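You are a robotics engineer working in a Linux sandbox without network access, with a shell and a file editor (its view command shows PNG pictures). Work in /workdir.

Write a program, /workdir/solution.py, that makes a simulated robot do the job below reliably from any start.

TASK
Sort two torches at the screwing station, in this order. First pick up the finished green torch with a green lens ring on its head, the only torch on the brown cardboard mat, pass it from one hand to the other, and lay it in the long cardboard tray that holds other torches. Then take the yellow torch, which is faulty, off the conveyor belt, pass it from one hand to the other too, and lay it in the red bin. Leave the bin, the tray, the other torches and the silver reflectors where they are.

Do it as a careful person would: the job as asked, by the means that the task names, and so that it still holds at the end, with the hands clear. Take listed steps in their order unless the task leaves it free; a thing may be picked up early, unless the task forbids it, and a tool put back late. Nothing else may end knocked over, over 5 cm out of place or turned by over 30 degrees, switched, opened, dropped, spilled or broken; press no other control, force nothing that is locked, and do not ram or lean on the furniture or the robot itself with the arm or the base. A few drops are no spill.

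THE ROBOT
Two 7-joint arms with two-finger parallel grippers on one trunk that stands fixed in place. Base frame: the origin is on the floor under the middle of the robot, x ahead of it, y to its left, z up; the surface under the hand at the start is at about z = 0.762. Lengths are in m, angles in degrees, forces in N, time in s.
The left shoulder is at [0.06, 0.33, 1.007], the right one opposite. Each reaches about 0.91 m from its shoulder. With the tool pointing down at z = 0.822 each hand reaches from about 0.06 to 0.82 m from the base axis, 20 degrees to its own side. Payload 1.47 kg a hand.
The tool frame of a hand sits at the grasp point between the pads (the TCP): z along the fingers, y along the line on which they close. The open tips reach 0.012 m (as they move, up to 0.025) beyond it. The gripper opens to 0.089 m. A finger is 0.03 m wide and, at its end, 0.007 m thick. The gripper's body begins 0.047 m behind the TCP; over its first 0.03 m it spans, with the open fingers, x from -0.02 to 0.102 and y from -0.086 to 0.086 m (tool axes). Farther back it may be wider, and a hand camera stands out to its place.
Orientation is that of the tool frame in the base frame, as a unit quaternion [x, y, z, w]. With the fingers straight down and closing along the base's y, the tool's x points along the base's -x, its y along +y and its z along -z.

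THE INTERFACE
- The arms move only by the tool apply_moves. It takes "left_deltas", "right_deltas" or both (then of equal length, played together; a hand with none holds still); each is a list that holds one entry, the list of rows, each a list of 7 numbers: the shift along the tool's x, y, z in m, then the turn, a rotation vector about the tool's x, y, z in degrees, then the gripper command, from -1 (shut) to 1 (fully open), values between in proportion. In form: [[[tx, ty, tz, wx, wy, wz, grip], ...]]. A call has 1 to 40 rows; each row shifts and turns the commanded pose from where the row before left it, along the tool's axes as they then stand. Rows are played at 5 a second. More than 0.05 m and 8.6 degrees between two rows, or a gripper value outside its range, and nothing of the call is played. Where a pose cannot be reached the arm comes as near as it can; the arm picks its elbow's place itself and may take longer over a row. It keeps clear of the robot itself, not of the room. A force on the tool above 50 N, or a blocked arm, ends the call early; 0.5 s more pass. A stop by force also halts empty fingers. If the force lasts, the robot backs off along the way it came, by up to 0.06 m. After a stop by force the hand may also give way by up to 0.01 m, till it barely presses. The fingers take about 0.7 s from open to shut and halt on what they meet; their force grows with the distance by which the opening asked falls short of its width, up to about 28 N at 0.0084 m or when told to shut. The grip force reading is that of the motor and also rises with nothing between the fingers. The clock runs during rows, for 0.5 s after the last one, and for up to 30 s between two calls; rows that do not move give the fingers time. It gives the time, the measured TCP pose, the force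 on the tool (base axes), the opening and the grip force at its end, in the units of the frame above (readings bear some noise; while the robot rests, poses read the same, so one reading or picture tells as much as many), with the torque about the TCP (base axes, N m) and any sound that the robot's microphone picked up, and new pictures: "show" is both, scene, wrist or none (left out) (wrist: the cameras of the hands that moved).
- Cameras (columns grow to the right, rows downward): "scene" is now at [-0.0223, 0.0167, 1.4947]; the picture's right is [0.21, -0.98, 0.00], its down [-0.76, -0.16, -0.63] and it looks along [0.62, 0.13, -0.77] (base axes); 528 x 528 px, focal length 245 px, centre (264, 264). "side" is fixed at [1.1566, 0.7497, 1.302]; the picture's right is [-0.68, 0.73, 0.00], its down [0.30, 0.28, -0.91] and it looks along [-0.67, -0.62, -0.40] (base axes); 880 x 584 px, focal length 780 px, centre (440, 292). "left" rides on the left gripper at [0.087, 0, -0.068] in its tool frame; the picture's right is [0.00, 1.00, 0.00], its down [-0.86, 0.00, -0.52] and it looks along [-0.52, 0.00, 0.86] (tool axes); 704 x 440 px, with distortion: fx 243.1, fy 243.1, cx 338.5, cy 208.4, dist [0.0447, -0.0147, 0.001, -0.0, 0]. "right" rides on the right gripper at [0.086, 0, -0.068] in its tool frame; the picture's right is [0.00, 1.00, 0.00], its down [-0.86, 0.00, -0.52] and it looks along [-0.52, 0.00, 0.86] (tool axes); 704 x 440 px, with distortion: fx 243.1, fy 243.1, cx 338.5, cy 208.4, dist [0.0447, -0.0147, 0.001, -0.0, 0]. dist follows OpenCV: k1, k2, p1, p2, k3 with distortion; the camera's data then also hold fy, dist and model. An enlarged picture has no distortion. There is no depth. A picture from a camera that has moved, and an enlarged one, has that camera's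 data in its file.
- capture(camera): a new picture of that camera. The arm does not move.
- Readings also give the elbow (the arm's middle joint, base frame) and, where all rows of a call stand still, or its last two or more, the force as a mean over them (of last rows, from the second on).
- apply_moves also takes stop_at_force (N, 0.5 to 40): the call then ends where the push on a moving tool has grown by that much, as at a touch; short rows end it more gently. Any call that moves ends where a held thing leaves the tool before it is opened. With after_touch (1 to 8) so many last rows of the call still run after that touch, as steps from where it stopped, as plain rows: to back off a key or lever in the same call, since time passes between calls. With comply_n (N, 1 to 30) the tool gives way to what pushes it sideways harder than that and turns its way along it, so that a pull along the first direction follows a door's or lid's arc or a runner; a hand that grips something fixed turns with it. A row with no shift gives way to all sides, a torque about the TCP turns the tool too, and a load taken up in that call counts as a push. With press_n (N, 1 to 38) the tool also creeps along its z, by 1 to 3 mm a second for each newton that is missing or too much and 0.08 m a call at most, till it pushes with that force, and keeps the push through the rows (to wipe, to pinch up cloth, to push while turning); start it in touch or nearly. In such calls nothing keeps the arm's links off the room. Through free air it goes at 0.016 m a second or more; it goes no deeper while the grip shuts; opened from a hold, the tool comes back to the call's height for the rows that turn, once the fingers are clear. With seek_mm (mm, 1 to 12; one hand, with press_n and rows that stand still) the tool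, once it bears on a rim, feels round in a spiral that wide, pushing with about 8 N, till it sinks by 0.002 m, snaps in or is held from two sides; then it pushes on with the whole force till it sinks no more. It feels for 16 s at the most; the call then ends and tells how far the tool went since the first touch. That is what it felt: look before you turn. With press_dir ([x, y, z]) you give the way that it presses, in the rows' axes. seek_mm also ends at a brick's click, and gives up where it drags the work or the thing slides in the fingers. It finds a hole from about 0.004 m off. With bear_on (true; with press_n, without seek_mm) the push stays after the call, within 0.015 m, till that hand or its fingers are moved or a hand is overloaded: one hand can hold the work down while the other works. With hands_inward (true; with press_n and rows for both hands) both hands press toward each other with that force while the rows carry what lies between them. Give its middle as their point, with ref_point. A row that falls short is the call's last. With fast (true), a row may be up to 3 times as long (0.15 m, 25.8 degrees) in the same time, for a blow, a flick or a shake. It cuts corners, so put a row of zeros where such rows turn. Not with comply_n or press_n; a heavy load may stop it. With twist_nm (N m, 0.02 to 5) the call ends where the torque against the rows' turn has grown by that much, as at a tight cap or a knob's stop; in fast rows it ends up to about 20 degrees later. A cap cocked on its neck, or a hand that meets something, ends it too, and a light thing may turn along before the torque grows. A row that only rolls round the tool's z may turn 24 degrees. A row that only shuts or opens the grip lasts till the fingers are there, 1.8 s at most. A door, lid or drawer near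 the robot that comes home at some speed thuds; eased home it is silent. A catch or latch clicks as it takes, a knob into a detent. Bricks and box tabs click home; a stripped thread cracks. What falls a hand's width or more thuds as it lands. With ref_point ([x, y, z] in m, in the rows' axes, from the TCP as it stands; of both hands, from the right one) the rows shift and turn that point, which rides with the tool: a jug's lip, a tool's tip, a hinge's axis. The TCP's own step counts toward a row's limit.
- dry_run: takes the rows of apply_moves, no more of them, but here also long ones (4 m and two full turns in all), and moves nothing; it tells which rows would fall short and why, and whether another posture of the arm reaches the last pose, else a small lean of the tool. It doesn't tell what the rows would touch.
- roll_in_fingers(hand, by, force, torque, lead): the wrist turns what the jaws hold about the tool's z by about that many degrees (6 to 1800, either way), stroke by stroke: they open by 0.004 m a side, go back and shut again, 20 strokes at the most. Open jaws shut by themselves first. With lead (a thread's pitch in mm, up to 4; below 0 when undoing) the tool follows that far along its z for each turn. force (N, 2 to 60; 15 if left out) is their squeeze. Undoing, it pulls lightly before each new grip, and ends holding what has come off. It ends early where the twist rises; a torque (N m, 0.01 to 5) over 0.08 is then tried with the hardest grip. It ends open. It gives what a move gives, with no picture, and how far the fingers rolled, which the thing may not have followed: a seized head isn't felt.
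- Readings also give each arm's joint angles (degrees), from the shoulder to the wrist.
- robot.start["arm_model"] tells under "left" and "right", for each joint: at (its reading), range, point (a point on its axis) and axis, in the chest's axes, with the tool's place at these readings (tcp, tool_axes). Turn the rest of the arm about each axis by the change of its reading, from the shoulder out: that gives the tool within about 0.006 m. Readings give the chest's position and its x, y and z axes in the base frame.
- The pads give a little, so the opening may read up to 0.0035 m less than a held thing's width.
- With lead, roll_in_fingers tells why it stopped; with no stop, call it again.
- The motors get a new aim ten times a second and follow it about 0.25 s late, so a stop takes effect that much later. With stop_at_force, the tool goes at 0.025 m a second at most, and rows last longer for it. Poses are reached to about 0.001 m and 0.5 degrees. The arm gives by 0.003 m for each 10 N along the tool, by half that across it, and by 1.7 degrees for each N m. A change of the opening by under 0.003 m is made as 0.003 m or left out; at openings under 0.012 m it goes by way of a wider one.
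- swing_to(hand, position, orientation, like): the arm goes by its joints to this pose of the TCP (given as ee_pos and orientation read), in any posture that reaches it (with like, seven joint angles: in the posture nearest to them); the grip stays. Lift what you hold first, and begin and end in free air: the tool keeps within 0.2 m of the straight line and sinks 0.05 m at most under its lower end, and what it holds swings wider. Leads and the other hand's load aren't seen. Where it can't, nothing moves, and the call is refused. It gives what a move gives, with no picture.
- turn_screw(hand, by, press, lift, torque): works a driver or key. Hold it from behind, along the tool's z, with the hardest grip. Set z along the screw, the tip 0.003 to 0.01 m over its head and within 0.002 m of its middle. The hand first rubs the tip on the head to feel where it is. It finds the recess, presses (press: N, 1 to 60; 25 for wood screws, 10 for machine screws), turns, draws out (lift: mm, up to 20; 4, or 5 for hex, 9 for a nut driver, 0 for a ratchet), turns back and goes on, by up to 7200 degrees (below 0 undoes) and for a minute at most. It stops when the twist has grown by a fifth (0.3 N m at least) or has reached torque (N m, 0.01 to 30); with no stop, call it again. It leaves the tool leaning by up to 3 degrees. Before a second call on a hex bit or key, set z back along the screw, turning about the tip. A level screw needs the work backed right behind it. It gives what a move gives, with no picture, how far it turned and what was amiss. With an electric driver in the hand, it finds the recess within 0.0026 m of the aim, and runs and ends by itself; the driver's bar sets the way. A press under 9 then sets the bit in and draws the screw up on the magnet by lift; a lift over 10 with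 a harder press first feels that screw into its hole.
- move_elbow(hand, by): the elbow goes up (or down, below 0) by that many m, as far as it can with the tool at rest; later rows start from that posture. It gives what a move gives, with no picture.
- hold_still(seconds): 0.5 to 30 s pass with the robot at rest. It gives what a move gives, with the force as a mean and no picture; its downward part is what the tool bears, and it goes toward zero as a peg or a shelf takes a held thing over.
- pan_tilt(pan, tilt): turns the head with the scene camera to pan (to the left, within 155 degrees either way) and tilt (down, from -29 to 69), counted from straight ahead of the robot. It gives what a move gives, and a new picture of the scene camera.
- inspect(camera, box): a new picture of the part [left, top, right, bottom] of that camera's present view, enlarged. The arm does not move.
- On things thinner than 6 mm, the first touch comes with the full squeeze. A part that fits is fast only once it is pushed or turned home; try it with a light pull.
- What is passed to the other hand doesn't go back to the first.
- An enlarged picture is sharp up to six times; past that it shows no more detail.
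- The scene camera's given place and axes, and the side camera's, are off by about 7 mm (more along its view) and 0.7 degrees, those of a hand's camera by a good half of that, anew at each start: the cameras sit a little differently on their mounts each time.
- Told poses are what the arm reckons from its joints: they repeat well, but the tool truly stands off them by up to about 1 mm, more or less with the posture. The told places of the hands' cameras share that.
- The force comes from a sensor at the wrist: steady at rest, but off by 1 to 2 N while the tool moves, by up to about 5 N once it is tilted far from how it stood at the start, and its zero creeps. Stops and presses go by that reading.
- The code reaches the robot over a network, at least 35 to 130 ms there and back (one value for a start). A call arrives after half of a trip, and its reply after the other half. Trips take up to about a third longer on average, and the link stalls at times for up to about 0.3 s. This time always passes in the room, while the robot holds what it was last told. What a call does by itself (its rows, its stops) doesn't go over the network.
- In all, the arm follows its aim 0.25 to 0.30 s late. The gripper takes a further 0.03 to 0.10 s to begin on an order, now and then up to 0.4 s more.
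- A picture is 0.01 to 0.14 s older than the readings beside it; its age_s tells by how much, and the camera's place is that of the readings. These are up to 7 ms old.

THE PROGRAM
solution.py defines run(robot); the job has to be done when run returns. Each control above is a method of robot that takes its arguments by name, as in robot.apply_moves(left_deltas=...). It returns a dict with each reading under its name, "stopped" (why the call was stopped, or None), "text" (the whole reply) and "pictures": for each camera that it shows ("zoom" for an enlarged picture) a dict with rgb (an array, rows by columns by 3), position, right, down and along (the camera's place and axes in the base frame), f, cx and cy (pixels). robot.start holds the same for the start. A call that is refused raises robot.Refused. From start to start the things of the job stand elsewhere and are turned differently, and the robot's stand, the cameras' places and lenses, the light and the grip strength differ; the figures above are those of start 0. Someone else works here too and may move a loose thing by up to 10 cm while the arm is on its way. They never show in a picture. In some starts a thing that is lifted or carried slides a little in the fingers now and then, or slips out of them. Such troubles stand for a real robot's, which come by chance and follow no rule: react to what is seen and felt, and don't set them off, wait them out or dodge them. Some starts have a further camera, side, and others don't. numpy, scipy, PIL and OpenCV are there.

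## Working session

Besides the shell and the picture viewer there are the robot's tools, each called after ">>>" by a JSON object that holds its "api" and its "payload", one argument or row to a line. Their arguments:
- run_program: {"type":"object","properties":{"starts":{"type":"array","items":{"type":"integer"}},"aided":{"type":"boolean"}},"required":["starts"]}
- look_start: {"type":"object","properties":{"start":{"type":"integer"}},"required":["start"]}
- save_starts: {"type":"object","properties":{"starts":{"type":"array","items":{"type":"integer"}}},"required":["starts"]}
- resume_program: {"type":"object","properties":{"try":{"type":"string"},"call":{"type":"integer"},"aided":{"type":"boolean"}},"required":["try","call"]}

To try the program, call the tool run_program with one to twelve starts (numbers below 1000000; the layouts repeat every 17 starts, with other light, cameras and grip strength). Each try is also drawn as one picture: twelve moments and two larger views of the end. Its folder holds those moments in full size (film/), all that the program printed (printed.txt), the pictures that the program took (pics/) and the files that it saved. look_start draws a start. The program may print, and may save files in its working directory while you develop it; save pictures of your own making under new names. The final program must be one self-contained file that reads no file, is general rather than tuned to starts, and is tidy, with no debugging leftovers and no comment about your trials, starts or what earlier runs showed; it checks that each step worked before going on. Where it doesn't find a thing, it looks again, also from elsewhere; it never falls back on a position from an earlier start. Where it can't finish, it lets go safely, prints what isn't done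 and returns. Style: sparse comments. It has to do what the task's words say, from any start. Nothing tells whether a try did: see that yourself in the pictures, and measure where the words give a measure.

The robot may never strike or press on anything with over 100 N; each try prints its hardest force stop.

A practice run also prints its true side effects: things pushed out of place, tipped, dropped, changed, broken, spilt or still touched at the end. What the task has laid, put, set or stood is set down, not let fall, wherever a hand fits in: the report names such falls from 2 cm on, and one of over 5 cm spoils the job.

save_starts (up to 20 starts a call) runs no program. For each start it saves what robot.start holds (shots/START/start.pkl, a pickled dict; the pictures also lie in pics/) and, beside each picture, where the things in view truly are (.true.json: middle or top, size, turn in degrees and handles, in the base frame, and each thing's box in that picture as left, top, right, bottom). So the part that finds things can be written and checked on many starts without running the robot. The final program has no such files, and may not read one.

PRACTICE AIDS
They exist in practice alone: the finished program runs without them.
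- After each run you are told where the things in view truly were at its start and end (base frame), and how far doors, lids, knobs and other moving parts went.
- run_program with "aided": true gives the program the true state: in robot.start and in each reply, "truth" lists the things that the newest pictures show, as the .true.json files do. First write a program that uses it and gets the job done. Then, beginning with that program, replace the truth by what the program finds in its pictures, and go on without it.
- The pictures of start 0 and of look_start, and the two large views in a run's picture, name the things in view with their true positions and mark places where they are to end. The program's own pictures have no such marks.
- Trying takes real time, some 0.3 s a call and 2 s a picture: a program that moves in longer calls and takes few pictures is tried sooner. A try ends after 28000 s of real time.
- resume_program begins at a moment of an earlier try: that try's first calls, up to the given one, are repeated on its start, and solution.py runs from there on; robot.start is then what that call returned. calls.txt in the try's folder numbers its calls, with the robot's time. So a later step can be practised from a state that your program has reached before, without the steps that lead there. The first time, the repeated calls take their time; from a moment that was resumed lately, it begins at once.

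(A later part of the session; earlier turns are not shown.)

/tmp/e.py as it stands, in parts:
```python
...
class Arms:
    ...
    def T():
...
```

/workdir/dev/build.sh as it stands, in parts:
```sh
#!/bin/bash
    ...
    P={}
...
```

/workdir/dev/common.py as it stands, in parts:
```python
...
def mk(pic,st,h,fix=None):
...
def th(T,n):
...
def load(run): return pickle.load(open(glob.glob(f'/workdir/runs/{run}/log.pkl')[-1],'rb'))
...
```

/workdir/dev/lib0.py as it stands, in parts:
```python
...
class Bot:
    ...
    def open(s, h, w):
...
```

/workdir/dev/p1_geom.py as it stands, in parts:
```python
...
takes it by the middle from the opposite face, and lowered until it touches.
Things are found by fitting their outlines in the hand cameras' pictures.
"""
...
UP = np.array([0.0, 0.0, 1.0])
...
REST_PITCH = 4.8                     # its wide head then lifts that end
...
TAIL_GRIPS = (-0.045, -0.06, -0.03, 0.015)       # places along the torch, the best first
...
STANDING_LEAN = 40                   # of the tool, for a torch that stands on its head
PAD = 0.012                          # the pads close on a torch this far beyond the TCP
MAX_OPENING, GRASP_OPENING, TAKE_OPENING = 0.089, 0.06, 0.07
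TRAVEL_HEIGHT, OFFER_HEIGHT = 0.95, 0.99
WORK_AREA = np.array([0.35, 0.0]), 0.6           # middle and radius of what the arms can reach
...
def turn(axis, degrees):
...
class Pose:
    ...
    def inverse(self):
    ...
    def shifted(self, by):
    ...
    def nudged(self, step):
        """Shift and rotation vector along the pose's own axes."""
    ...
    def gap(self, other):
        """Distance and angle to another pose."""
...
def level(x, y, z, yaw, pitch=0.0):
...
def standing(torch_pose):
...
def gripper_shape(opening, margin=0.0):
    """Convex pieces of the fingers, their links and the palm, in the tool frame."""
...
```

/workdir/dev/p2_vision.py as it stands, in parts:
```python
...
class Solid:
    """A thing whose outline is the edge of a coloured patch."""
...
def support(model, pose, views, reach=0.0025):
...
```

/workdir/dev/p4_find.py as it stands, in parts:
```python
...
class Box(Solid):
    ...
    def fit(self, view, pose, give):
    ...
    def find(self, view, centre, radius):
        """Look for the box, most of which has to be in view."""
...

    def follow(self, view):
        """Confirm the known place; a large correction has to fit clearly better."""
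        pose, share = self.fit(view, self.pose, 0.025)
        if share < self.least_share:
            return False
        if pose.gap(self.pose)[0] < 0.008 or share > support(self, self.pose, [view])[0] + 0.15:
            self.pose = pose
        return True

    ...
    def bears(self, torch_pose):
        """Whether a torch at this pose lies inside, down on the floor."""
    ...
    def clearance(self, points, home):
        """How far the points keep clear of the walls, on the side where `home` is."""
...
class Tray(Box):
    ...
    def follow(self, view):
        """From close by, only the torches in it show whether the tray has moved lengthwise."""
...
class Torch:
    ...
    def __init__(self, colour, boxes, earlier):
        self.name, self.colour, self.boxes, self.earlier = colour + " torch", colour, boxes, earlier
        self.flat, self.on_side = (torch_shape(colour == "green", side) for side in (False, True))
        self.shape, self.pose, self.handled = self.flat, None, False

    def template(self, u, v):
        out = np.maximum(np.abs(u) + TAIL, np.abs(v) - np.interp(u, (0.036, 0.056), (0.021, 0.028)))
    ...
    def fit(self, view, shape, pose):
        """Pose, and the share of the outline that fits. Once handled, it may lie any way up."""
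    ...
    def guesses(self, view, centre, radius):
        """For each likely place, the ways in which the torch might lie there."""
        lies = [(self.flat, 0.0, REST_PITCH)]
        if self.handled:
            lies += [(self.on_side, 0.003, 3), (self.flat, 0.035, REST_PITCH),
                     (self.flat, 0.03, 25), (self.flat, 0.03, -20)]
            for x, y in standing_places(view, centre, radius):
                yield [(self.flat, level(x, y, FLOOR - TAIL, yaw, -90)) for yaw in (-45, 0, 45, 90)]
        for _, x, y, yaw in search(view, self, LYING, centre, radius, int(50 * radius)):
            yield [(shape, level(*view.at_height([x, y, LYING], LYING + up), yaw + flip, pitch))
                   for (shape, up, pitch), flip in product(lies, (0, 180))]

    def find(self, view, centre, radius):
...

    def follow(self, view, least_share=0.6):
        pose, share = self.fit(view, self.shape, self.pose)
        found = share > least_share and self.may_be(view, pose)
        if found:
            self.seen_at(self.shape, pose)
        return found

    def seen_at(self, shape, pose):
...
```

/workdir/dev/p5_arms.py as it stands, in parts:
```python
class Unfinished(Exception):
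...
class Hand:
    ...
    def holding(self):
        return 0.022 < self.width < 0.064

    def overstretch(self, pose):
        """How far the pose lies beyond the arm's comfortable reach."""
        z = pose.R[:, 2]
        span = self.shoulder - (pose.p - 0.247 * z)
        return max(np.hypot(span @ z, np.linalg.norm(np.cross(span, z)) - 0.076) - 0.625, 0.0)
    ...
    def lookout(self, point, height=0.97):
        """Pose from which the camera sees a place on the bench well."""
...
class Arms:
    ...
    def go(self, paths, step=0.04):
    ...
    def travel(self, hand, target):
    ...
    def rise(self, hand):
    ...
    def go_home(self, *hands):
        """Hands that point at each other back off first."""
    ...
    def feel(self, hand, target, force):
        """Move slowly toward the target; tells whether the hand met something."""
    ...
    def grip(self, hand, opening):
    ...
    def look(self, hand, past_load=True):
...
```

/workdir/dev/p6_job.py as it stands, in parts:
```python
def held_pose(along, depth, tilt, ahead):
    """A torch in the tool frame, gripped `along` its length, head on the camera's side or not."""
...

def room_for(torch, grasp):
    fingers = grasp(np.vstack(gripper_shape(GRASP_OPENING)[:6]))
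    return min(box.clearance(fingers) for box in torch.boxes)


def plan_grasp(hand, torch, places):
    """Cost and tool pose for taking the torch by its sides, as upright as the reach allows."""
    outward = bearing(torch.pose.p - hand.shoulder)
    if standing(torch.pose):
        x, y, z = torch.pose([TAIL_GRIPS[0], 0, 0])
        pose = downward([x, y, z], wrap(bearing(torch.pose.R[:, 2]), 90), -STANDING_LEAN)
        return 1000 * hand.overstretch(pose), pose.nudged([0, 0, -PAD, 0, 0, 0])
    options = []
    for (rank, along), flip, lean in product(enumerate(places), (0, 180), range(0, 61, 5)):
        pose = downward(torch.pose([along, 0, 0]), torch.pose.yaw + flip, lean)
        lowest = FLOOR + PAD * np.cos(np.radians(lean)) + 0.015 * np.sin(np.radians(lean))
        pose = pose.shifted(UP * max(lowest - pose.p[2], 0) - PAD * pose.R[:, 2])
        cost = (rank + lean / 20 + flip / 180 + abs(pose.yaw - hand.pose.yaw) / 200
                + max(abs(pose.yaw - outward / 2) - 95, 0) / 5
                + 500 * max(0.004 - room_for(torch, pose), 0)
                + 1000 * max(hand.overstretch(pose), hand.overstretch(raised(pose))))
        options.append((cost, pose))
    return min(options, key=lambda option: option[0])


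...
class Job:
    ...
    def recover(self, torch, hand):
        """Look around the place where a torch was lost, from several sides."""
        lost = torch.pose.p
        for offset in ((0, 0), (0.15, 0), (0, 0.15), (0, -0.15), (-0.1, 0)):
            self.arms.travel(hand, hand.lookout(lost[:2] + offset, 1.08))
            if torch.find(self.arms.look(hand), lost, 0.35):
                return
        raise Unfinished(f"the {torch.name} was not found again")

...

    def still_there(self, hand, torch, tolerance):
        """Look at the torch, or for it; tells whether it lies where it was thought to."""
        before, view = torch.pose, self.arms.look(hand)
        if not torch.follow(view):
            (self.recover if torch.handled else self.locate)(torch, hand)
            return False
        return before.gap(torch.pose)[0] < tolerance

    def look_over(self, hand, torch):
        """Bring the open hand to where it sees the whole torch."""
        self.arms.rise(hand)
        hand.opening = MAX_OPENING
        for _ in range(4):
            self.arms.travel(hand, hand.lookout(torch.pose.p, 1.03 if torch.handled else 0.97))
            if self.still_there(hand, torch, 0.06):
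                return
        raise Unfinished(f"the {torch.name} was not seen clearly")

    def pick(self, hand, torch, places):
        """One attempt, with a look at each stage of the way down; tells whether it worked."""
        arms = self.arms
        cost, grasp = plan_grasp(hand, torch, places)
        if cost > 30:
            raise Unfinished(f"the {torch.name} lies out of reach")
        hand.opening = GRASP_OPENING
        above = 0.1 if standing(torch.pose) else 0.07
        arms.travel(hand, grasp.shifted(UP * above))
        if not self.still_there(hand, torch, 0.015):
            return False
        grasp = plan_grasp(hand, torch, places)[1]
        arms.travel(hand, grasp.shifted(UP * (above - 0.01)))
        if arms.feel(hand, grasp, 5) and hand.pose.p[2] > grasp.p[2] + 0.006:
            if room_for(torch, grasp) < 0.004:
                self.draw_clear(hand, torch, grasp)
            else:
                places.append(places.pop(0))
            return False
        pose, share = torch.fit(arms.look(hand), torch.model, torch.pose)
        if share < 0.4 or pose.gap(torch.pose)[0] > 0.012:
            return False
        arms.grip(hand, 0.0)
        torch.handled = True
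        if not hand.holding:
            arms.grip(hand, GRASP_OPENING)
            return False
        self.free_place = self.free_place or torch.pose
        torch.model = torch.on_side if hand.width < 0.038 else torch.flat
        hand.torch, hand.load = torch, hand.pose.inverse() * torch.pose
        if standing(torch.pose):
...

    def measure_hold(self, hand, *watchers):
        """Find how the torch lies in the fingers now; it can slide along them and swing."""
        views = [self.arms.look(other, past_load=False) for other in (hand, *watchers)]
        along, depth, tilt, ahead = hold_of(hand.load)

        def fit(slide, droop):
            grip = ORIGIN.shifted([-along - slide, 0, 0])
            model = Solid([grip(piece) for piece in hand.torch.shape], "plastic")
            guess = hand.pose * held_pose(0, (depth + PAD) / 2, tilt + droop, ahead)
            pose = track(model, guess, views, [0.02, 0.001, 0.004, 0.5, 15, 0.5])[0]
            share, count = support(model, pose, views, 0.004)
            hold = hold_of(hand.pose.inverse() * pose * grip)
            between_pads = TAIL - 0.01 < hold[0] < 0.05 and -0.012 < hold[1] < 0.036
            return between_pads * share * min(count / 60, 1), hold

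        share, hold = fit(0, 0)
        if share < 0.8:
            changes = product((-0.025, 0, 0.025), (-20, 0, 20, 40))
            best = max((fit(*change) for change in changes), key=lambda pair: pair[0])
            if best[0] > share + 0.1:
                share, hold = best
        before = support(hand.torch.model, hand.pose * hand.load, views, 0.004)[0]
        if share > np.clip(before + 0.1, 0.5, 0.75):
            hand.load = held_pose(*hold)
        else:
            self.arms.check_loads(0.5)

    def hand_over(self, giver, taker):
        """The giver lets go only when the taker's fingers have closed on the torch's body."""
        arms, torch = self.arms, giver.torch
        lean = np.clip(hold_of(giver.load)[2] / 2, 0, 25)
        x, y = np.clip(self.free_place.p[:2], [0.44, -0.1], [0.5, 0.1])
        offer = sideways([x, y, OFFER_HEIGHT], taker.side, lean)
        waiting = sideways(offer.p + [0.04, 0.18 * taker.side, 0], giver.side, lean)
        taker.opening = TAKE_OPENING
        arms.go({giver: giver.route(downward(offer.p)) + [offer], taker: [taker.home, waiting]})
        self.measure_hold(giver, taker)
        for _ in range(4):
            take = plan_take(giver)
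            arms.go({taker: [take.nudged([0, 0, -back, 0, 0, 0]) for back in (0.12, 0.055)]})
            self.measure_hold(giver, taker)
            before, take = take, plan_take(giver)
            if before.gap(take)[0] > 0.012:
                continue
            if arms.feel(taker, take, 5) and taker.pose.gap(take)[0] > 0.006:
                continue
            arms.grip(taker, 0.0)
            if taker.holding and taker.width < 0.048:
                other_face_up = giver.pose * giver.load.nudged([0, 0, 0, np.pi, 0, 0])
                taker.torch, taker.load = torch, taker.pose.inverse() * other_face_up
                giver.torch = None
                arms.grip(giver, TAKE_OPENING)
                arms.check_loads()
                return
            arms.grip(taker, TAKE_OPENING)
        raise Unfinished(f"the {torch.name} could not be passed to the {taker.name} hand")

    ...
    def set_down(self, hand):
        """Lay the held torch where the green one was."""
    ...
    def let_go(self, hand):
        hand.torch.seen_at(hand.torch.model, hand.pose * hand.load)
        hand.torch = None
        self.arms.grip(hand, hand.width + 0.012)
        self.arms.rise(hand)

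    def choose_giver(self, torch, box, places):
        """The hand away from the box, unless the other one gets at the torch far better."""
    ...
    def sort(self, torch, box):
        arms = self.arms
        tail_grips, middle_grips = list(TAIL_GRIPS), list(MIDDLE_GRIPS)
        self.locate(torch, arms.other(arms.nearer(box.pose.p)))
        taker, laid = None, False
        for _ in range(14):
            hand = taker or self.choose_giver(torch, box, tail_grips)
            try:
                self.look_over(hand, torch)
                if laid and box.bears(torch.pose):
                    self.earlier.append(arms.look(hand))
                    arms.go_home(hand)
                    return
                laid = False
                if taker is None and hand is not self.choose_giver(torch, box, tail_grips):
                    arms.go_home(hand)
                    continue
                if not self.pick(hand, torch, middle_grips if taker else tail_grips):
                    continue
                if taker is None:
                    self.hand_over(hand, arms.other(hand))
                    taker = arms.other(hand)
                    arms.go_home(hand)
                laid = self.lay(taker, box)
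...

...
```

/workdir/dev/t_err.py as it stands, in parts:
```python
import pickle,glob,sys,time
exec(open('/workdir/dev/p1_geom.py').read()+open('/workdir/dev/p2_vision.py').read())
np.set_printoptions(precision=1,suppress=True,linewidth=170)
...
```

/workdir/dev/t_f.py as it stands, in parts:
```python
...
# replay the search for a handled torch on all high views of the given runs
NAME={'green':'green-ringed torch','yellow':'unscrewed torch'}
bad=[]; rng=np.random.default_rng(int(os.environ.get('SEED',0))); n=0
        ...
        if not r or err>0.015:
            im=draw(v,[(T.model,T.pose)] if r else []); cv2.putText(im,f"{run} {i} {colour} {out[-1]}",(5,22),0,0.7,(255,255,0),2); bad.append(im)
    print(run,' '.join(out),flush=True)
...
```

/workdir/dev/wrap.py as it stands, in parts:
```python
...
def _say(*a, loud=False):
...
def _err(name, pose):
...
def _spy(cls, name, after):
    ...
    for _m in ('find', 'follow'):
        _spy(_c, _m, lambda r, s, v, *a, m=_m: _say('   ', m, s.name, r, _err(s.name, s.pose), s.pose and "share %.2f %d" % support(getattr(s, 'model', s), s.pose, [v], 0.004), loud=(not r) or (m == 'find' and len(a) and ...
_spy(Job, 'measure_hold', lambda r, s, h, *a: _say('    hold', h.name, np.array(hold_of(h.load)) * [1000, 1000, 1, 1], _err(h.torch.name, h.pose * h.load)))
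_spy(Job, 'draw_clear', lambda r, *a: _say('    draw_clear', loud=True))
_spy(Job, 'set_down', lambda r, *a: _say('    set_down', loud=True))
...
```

```bash
cd /workdir; grep -h -B1 "follow .* torch" runs/00[678]_*/log.txt | awk '/pic/{tag=$NF} /follow/{print tag, $(NF-1)}' | sort | awk '{a[$1]=a[$1]" "$2; n[$1]++} END{for(k in a) print k, n[k], substr(a[k],1,130)}'; grep -h -E "^#[0-9]+ t=[0-9.]+ 1 [lr] " runs/00[678]_*/log.txt | grep -o "w 0.0[234][0-9]*" | sort | uniq -c | tr '\n' ';'
```

```text
pick/see_torch 32  (np.float64(1.0), (np.float64(1.0), (np.float64(1.0), (np.float64(1.0), (np.float64(1.0), (np.float64(1.0), (np.float64(1.0), (np
lies_in/see_torch 16  (np.float64(0.9504950495049505), (np.float64(0.9509803921568627), (np.float64(0.9514563106796117), (np.float64(0.9519230769230769
sort/look_over/still_there 48  (np.float64(0.9509803921568627), (np.float64(0.9514563106796117), (np.float64(0.9514563106796117), (np.float64(0.9519230769230769
sort/pick/still_there 24  (np.float64(1.0), (np.float64(1.0), (np.float64(1.0), (np.float64(1.0), (np.float64(1.0), (np.float64(1.0), (np.float64(1.0), (np
      8 w 0.0411;      4 w 0.0412;      8 w 0.0413;      2 w 0.0414;      6 w 0.0415;      7 w 0.0416;      5 w 0.0417;      9 w 0.0427;     23 w 0.0428;     23 w 0.0429;     11 w 0.0431;     33 w 0.0432;      3 w 0.0433;
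```

```bash
cd /workdir/dev; python3 - <<'E'
s=open('p6_job.py').read()
def rep(a,b,n=1):
    global s
    assert s.count(a)>=1,a
    s=s.replace(a,b)
old=s[s.index('def room_for'):s.index('def plan_grasp')]
rep(old,'''def room_for(grasp, boxes):
    """How far the fingers, opened just enough for a torch, keep clear of the boxes' walls."""
    pieces = gripper_shape(NARROW_OPENING)[:6]
    fingers = grasp(np.vstack([(piece[::2, None] + piece).reshape(-1, 3) / 2 for piece in pieces]))
    return min(box.clearance(fingers, grasp.p) for box in boxes)


''')
rep('500 * max(0.004 - room_for(torch, pose), 0)','500 * np.clip(0.006 - room_for(pose, torch.boxes), 0, 0.02)')
old=s[s.index('    def still_there'):s.index('    def measure_hold')]
rep(old,'''    def look_over(self, hand, torch):
        """Bring the open hand to where it sees the whole torch."""
        arms = self.arms
        arms.rise(hand)
        hand.opening = MAX_OPENING
        height, radius = (1.03, 0.2) if torch.handled else (0.97, 0.14)
        for _ in range(4):
            before = torch.pose
            arms.travel(hand, hand.lookout(before.p, height))
            view = arms.look(hand)
            if not (torch.follow(view, 0.85) or torch.find(view, before.p, radius)):
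                (self.recover if torch.handled else self.locate)(torch, hand)
            elif before.gap(torch.pose)[0] < 0.06:
                return view
        raise Unfinished(f"the {torch.name} was not seen clearly")

    def still_there(self, hand, torch, least_share):
        pose, share = torch.fit(self.arms.look(hand), torch.shape, torch.pose)
        unmoved = share > least_share and pose.gap(torch.pose)[0] < 0.015
        return pose if unmoved else None

    def pick(self, hand, torch, places):
        """One attempt, with a look at each stage of the way down; tells whether it worked."""
        arms = self.arms
        cost, grasp = plan_grasp(hand, torch, places)
        if cost > 40:
            raise Unfinished(f"the {torch.name} lies out of reach")
        room = room_for(grasp, self.boxes)
        hand.opening = np.clip(NARROW_OPENING + 2 * room - 0.006, NARROW_OPENING, GRASP_OPENING)
        above = 0.1 if standing(torch.pose) else 0.07
        arms.travel(hand, grasp.shifted(UP * above))
        pose = self.still_there(hand, torch, 0.5)
        if pose is None:
            return False
        torch.seen_at(torch.shape, pose)
        grasp = plan_grasp(hand, torch, places)[1]
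        if room < 0 and torch.drawn < 2 and not standing(torch.pose):
            self.draw_clear(hand, torch, grasp)
            return False
        arms.travel(hand, grasp.shifted(UP * (above - 0.01)))
        if arms.feel(hand, grasp, 5) and hand.pose.p[2] > grasp.p[2] + 0.007:
            torch.handled = True
            places.append(places.pop(0))
            return False
        if self.still_there(hand, torch, 0.4) is None:
            return False
        arms.grip(hand, 0.0)
        torch.handled = True
        if not hand.gripping_body:
            arms.grip(hand, GRASP_OPENING)
            places.append(places.pop(0))
            return False
        self.free_place = self.free_place or torch.pose
        torch.shape, torch.drawn = torch.on_side if hand.width < 0.038 else torch.flat, 0
        hand.torch, hand.load = torch, hand.pose.inverse() * torch.pose
        if standing(torch.pose):
            hand.load = held_pose(TAIL_GRIPS[0], PAD, 90 - STANDING_LEAN, 1)
            arms.go({hand: [hand.pose.shifted(UP * 0.12)]})
            self.set_down(hand)
            return False
        arms.rise(hand)
        return True

    def draw_clear(self, hand, torch, grasp):
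        """Pinch a torch that lies by a wall, with the tool leaning off the wall, and draw it away."""
        arms = self.arms
        away = max((side * grasp.R[:, 1] for side in (1, -1)),
                   key=lambda way: room_for(grasp.shifted(0.01 * way), self.boxes))
        pinch = Pose(grasp([0, 0, PAD]) + 0.002 * away, turn(np.cross(UP, away), 15) @ grasp.R)
        pinch = pinch.nudged([0, 0, -PAD - 0.004, 0, 0, 0])
        torch.handled, torch.drawn = True, torch.drawn + 1
        arms.go({hand: [pinch.shifted(0.014 * away + 0.06 * UP)]})
        for offset in (0.014 * away + 0.024 * UP, 0.024 * UP, 0 * UP):
            if arms.feel(hand, pinch.shifted(offset), 10):
                break
        arms.grip(hand, 0.0)
        arms.feel(hand, hand.pose.shifted(0.02 * away + 0.003 * UP), 10)
        arms.grip(hand, NARROW_OPENING)

''')
rep('support(hand.torch.model, hand.pose * hand.load, views, 0.004)[0]','support(Solid(hand.torch.shape, "plastic"), hand.pose * hand.load, views, 0.004)[0]')
rep('hand.torch.seen_at(hand.torch.model,','hand.torch.seen_at(hand.torch.shape,')
rep('if taker.holding and taker.width < 0.048:','if taker.gripping_body:')
rep('''                self.look_over(hand, torch)
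                if laid and box.bears(torch.pose):
                    self.earlier.append(arms.look(hand))
                    arms.go_home(hand)
                    return
                laid = False
''','''                view = self.look_over(hand, torch)
                if laid and box.bears(torch.pose):
                    self.earlier.append(view)
                    arms.go_home(hand)
                    return
                laid = False
                for each in self.boxes if torch.handled else ():
                    each.follow(view) or each.find(view, each.pose.p, 0.15)
''')
rep('torch.find(self.arms.look(hand), lost, 0.35)','torch.find(self.arms.look(hand), lost, 0.3)')
open('p6_job.py','w').write(s)

s=open('p5_arms.py').read()
rep('''        return 0.022 < self.width < 0.064
''','''        return 0.022 < self.width < 0.064

    @property
    def gripping_body(self):
        return self.holding and self.width < 0.0465
''')
open('p5_arms.py','w').write(s)
s=open('p1_geom.py').read()
rep('MAX_OPENING, GRASP_OPENING, TAKE_OPENING = 0.089, 0.06, 0.07','MAX_OPENING, TAKE_OPENING, GRASP_OPENING, NARROW_OPENING = 0.089, 0.07, 0.06, 0.052')
open('p1_geom.py','w').write(s)
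s=open('p4_find.py').read()
rep('''        self.shape, self.pose, self.handled = self.flat, None, False
''','''        self.shape, self.pose, self.handled = self.flat, None, False
        self.drawn = 0               # times that it was drawn from a wall since it was last held
''')
rep('''        lies = [(self.flat, 0.0, REST_PITCH)]
''','''        lies = [(self.flat, 0.0, REST_PITCH)]
        if self.pose is not None:
            yield [(self.shape, self.pose)]
''')
rep('def follow(self, view, least_share=0.6):\n        pose, share = self.fit(view, self.shape, self.pose)\n        found = share > least_share and','def follow(self, view):\n        pose, share = self.fit(view, self.shape, self.pose)\n        found = share > 0.85 and')
open('p4_find.py','w').write(s)
s=open('p6_job.py').read()
rep('torch.follow(view, 0.85)','torch.follow(view)')
open('p6_job.py','w').write(s)
s=open('wrap.py').read()
rep("support(getattr(s, 'model', s), s.pose, [v], 0.004)","support(s if isinstance(s, Box) else Solid(s.shape, 'casing'), s.pose, [v], 0.004)")
rep("loud=(not r) or (m == 'find' and len(a) and a[1] < 0.5)))","loud=isinstance(s, Torch) and m == 'find' and (not r or a[1] < 0.5)))")
rep("_spy(Job, 'draw_clear'","_spy(Job, 'still_there', lambda r, s, h, t, *a: _say('    still_there', _err(t.name, r), loud=r is None))\n_spy(Job, 'draw_clear'")
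open('wrap.py','w').write(s)
s=open('t_f.py').read()
rep('(T.model,T.pose)',"(Solid(T.shape,'casing'),T.pose)")
open('t_f.py','w').write(s)
E
cat > t_room.py <<'E'
from common import *
for i in range(17):
    st=pickle.load(open(f'/workdir/shots/{i}/start.pkl','rb')); T=json.load(open(f'/workdir/shots/{i}/pics/000_scene.true.json'))['things']
    class R: start=st
    J=Job(R); out=[]
    v=mk(st['pictures']['scene'],st,'scene')
    for b in J.boxes: b.find(v,*WORK_AREA)
    for t,n,box in ((J.green,'green-ringed torch',J.tray),(J.yellow,'unscrewed torch',J.bin)):
        x=th(T,n); f=t.find(v,*WORK_AREA); e=f and np.linalg.norm(t.pose.p[:2]-x['centre'][:2])*1000
        if not x or any(b.pose is None for b in J.boxes): out.append('?'); continue
        t.pose=level(*x['centre'],x['yaw']+90 if t is J.green else 7,4.8); t0=time.time()
        h=J.choose_giver(t,box,TAIL_GRIPS); c,g=plan_grasp(h,t,TAIL_GRIPS)
        out.append(f"{f} {e:.0f} {h.name} cost {c:.1f} room {room_for(g,J.boxes)*1000:.0f} {time.time()-t0:.1f}s")
    print(i,' | '.join(out))
E
python3 t_room.py; R=0.3 python3 t_f.py 009_start0 009_start2 009_start3 009_start5 009_start6 011_start2 011_start3 011_start5
```

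```text
0 True 7 right cost 0.9 room 44 0.1s | True 6 left cost 2.2 room 174 0.1s
1 True 8 right cost 0.9 room 51 0.1s | True 7 left cost 1.9 room 164 0.1s
2 True 7 right cost 0.9 room 29 0.1s | True 11 left cost 1.9 room 176 0.1s
3 True 16 right cost 0.9 room 37 0.1s | True 23 left cost 1.9 room 161 0.1s
4 True 22 right cost 0.9 room 17 0.1s | True 33 left cost 2.2 room 148 0.1s
5 True 14 right cost 0.9 room 36 0.1s | True 12 left cost 2.2 room 181 0.1s
6 True 10 right cost 0.9 room 26 0.1s | True 10 left cost 1.6 room 177 0.1s
7 True 8 right cost 0.9 room 31 0.1s | True 8 left cost 1.6 room 151 0.1s
8 True 1 right cost 0.9 room 26 0.1s | True 7 left cost 1.1 room 186 0.1s
9 True 16 right cost 0.9 room 18 0.1s | True 19 left cost 2.1 room 161 0.1s
10 True 14 right cost 0.9 room 25 0.1s | True 15 left cost 1.6 room 158 0.1s
11 True 8 right cost 0.9 room 53 0.1s | True 11 left cost 1.6 room 184 0.1s
12 True 23 right cost 0.9 room 16 0.1s | True 38 left cost 1.6 room 149 0.1s
13 True 14 right cost 0.9 room 24 0.1s | True 17 left cost 1.1 room 202 0.1s
14 True 6 right cost 0.9 room 27 0.1s | True 6 left cost 2.6 room 149 0.1s
15 True 14 right cost 0.9 room 20 0.1s | True 16 left cost 2.6 room 165 0.1s
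16 True 10 right cost 0.9 room 30 0.1s | True 21 left cost 1.7 room 207 0.1s
009_start0 11g:3 22g:3 38y:3
009_start2 11g:6
009_start3 8g:5 13g:1 15g:no 16g:no 33g:228 35y:2 40y:202 42y:204 44y:3 62y:2
009_start5 8g:2 15g:7 22g:2 31y:1 32y:3
009_start6 19g:1 28y:3 39y:2 46y:1
011_start2 13g:7 15g:6 17g:6 18g:6 19g:11 20g:no 33g:2 36y:3 39y:5 40y:3 42y:3
011_start3 10g:4 15g:1 19g:5 30g:2 33y:1 38y:4 39y:5 50y:2
011_start5 10g:2 17g:6 19g:3 26g:3 36y:168 37y:7 39y:170 51y:168 55y:179 62y:4
52 views 10 bad
```

View /workdir/v/m.png

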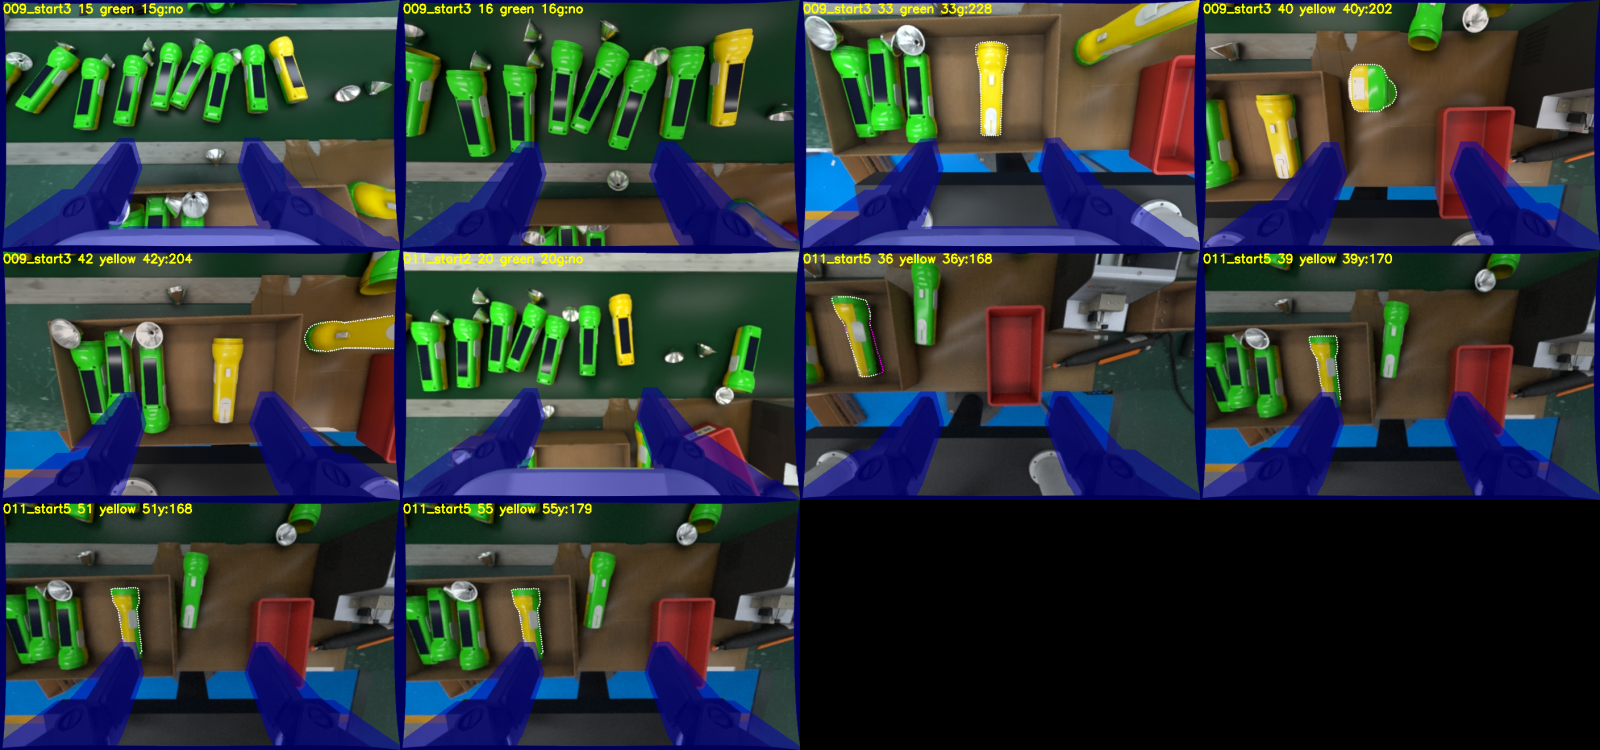

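```bash
cd /workdir/dev; cat > scen.py <<'E'
def _D(torch, stack, frac, nth=0, no=()): return dict(kind='drop', torch=torch, stack=stack, frac=frac, nth=nth, no=no)
def _S(torch, at, by, box=0, nth=0, stack=()): return dict(kind='shift', torch=torch, at=at, by=by, box=box, nth=nth, stack=stack)
def _M(torch, by): return dict(kind='premove', torch=torch, by=by)
_SCEN = {
 0: [_D('green', ('pick', 'rise'), 0.6), _D('yellow', ('pick', 'rise'), 0.6)],
 1: [_D('green', ('hand_over', 'go'), 0.3), _D('yellow', ('hand_over', 'go'), 0.15)],
 2: [_D('green', ('hand_over', 'go'), 0.6), _D('yellow', ('hand_over', 'go'), 0.35)],
 3: [_D('green', ('hand_over', 'go'), 0.9, 1), _D('yellow', ('hand_over', 'go'), 0.9, 1)],
 4: [_D('green', ('hover', 'travel'), 0.3), _D('yellow', ('hand_over', 'go'), 0.25)],
 5: [_D('green', ('hover', 'travel'), 0.7), _D('yellow', ('hover', 'travel'), 0.7)],
 6: [_D('green', ('lay', 'feel'), 0.2), _D('yellow', ('lay', 'feel'), 0.2)],
 7: [_M('green', (0.0, 0.045, 0)), _M('yellow', (-0.05, -0.06, 30))],
 8: [_S('green', 'pick', (0.06, 0.02, 20)), _S('yellow', 'pick', (-0.03, 0.07, -20))],
 9: [_S('green', 'lay', (0.0, 0.08, 10), 1), _S('yellow', 'lay', (0.07, 0.03, 25), 1)],
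 10: [_D('green', ('hover', 'travel'), 0.95), _D('yellow', ('hover', 'travel'), 0.95)],
 11: [_S('green', 'still_there', (-0.06, 0.0, 0), nth=1), _S('yellow', 'look_over', (0.05, 0.08, 10))],
 12: [_D('green', ('pick', 'rise'), 1.0), _D('yellow', ('pick', 'rise'), 1.0)],
 13: [_S('green', 'after hover', (0.03, -0.09, -8), 1), _S('yellow', 'after hover', (-0.03, 0.05, -15), 1)],
 14: [_D('green', ('pick', 'rise'), 0.3), _D('yellow', ('hand_over', 'go'), 0.5)],
 15: [_D('green', ('hover', 'travel'), 0.85), _D('yellow', ('hover', 'travel'), 0.45)],
 16: [_M('green', (0.08, -0.02, -35)), _M('yellow', (-0.08, 0.0, -20))],
}
E
sed -i 's/\x27pick\x27, \x27rise\x27/\x27pick\x27, \x27rise\x27/' scen.py; ./build.sh fault
```

```text
1369 lines
```

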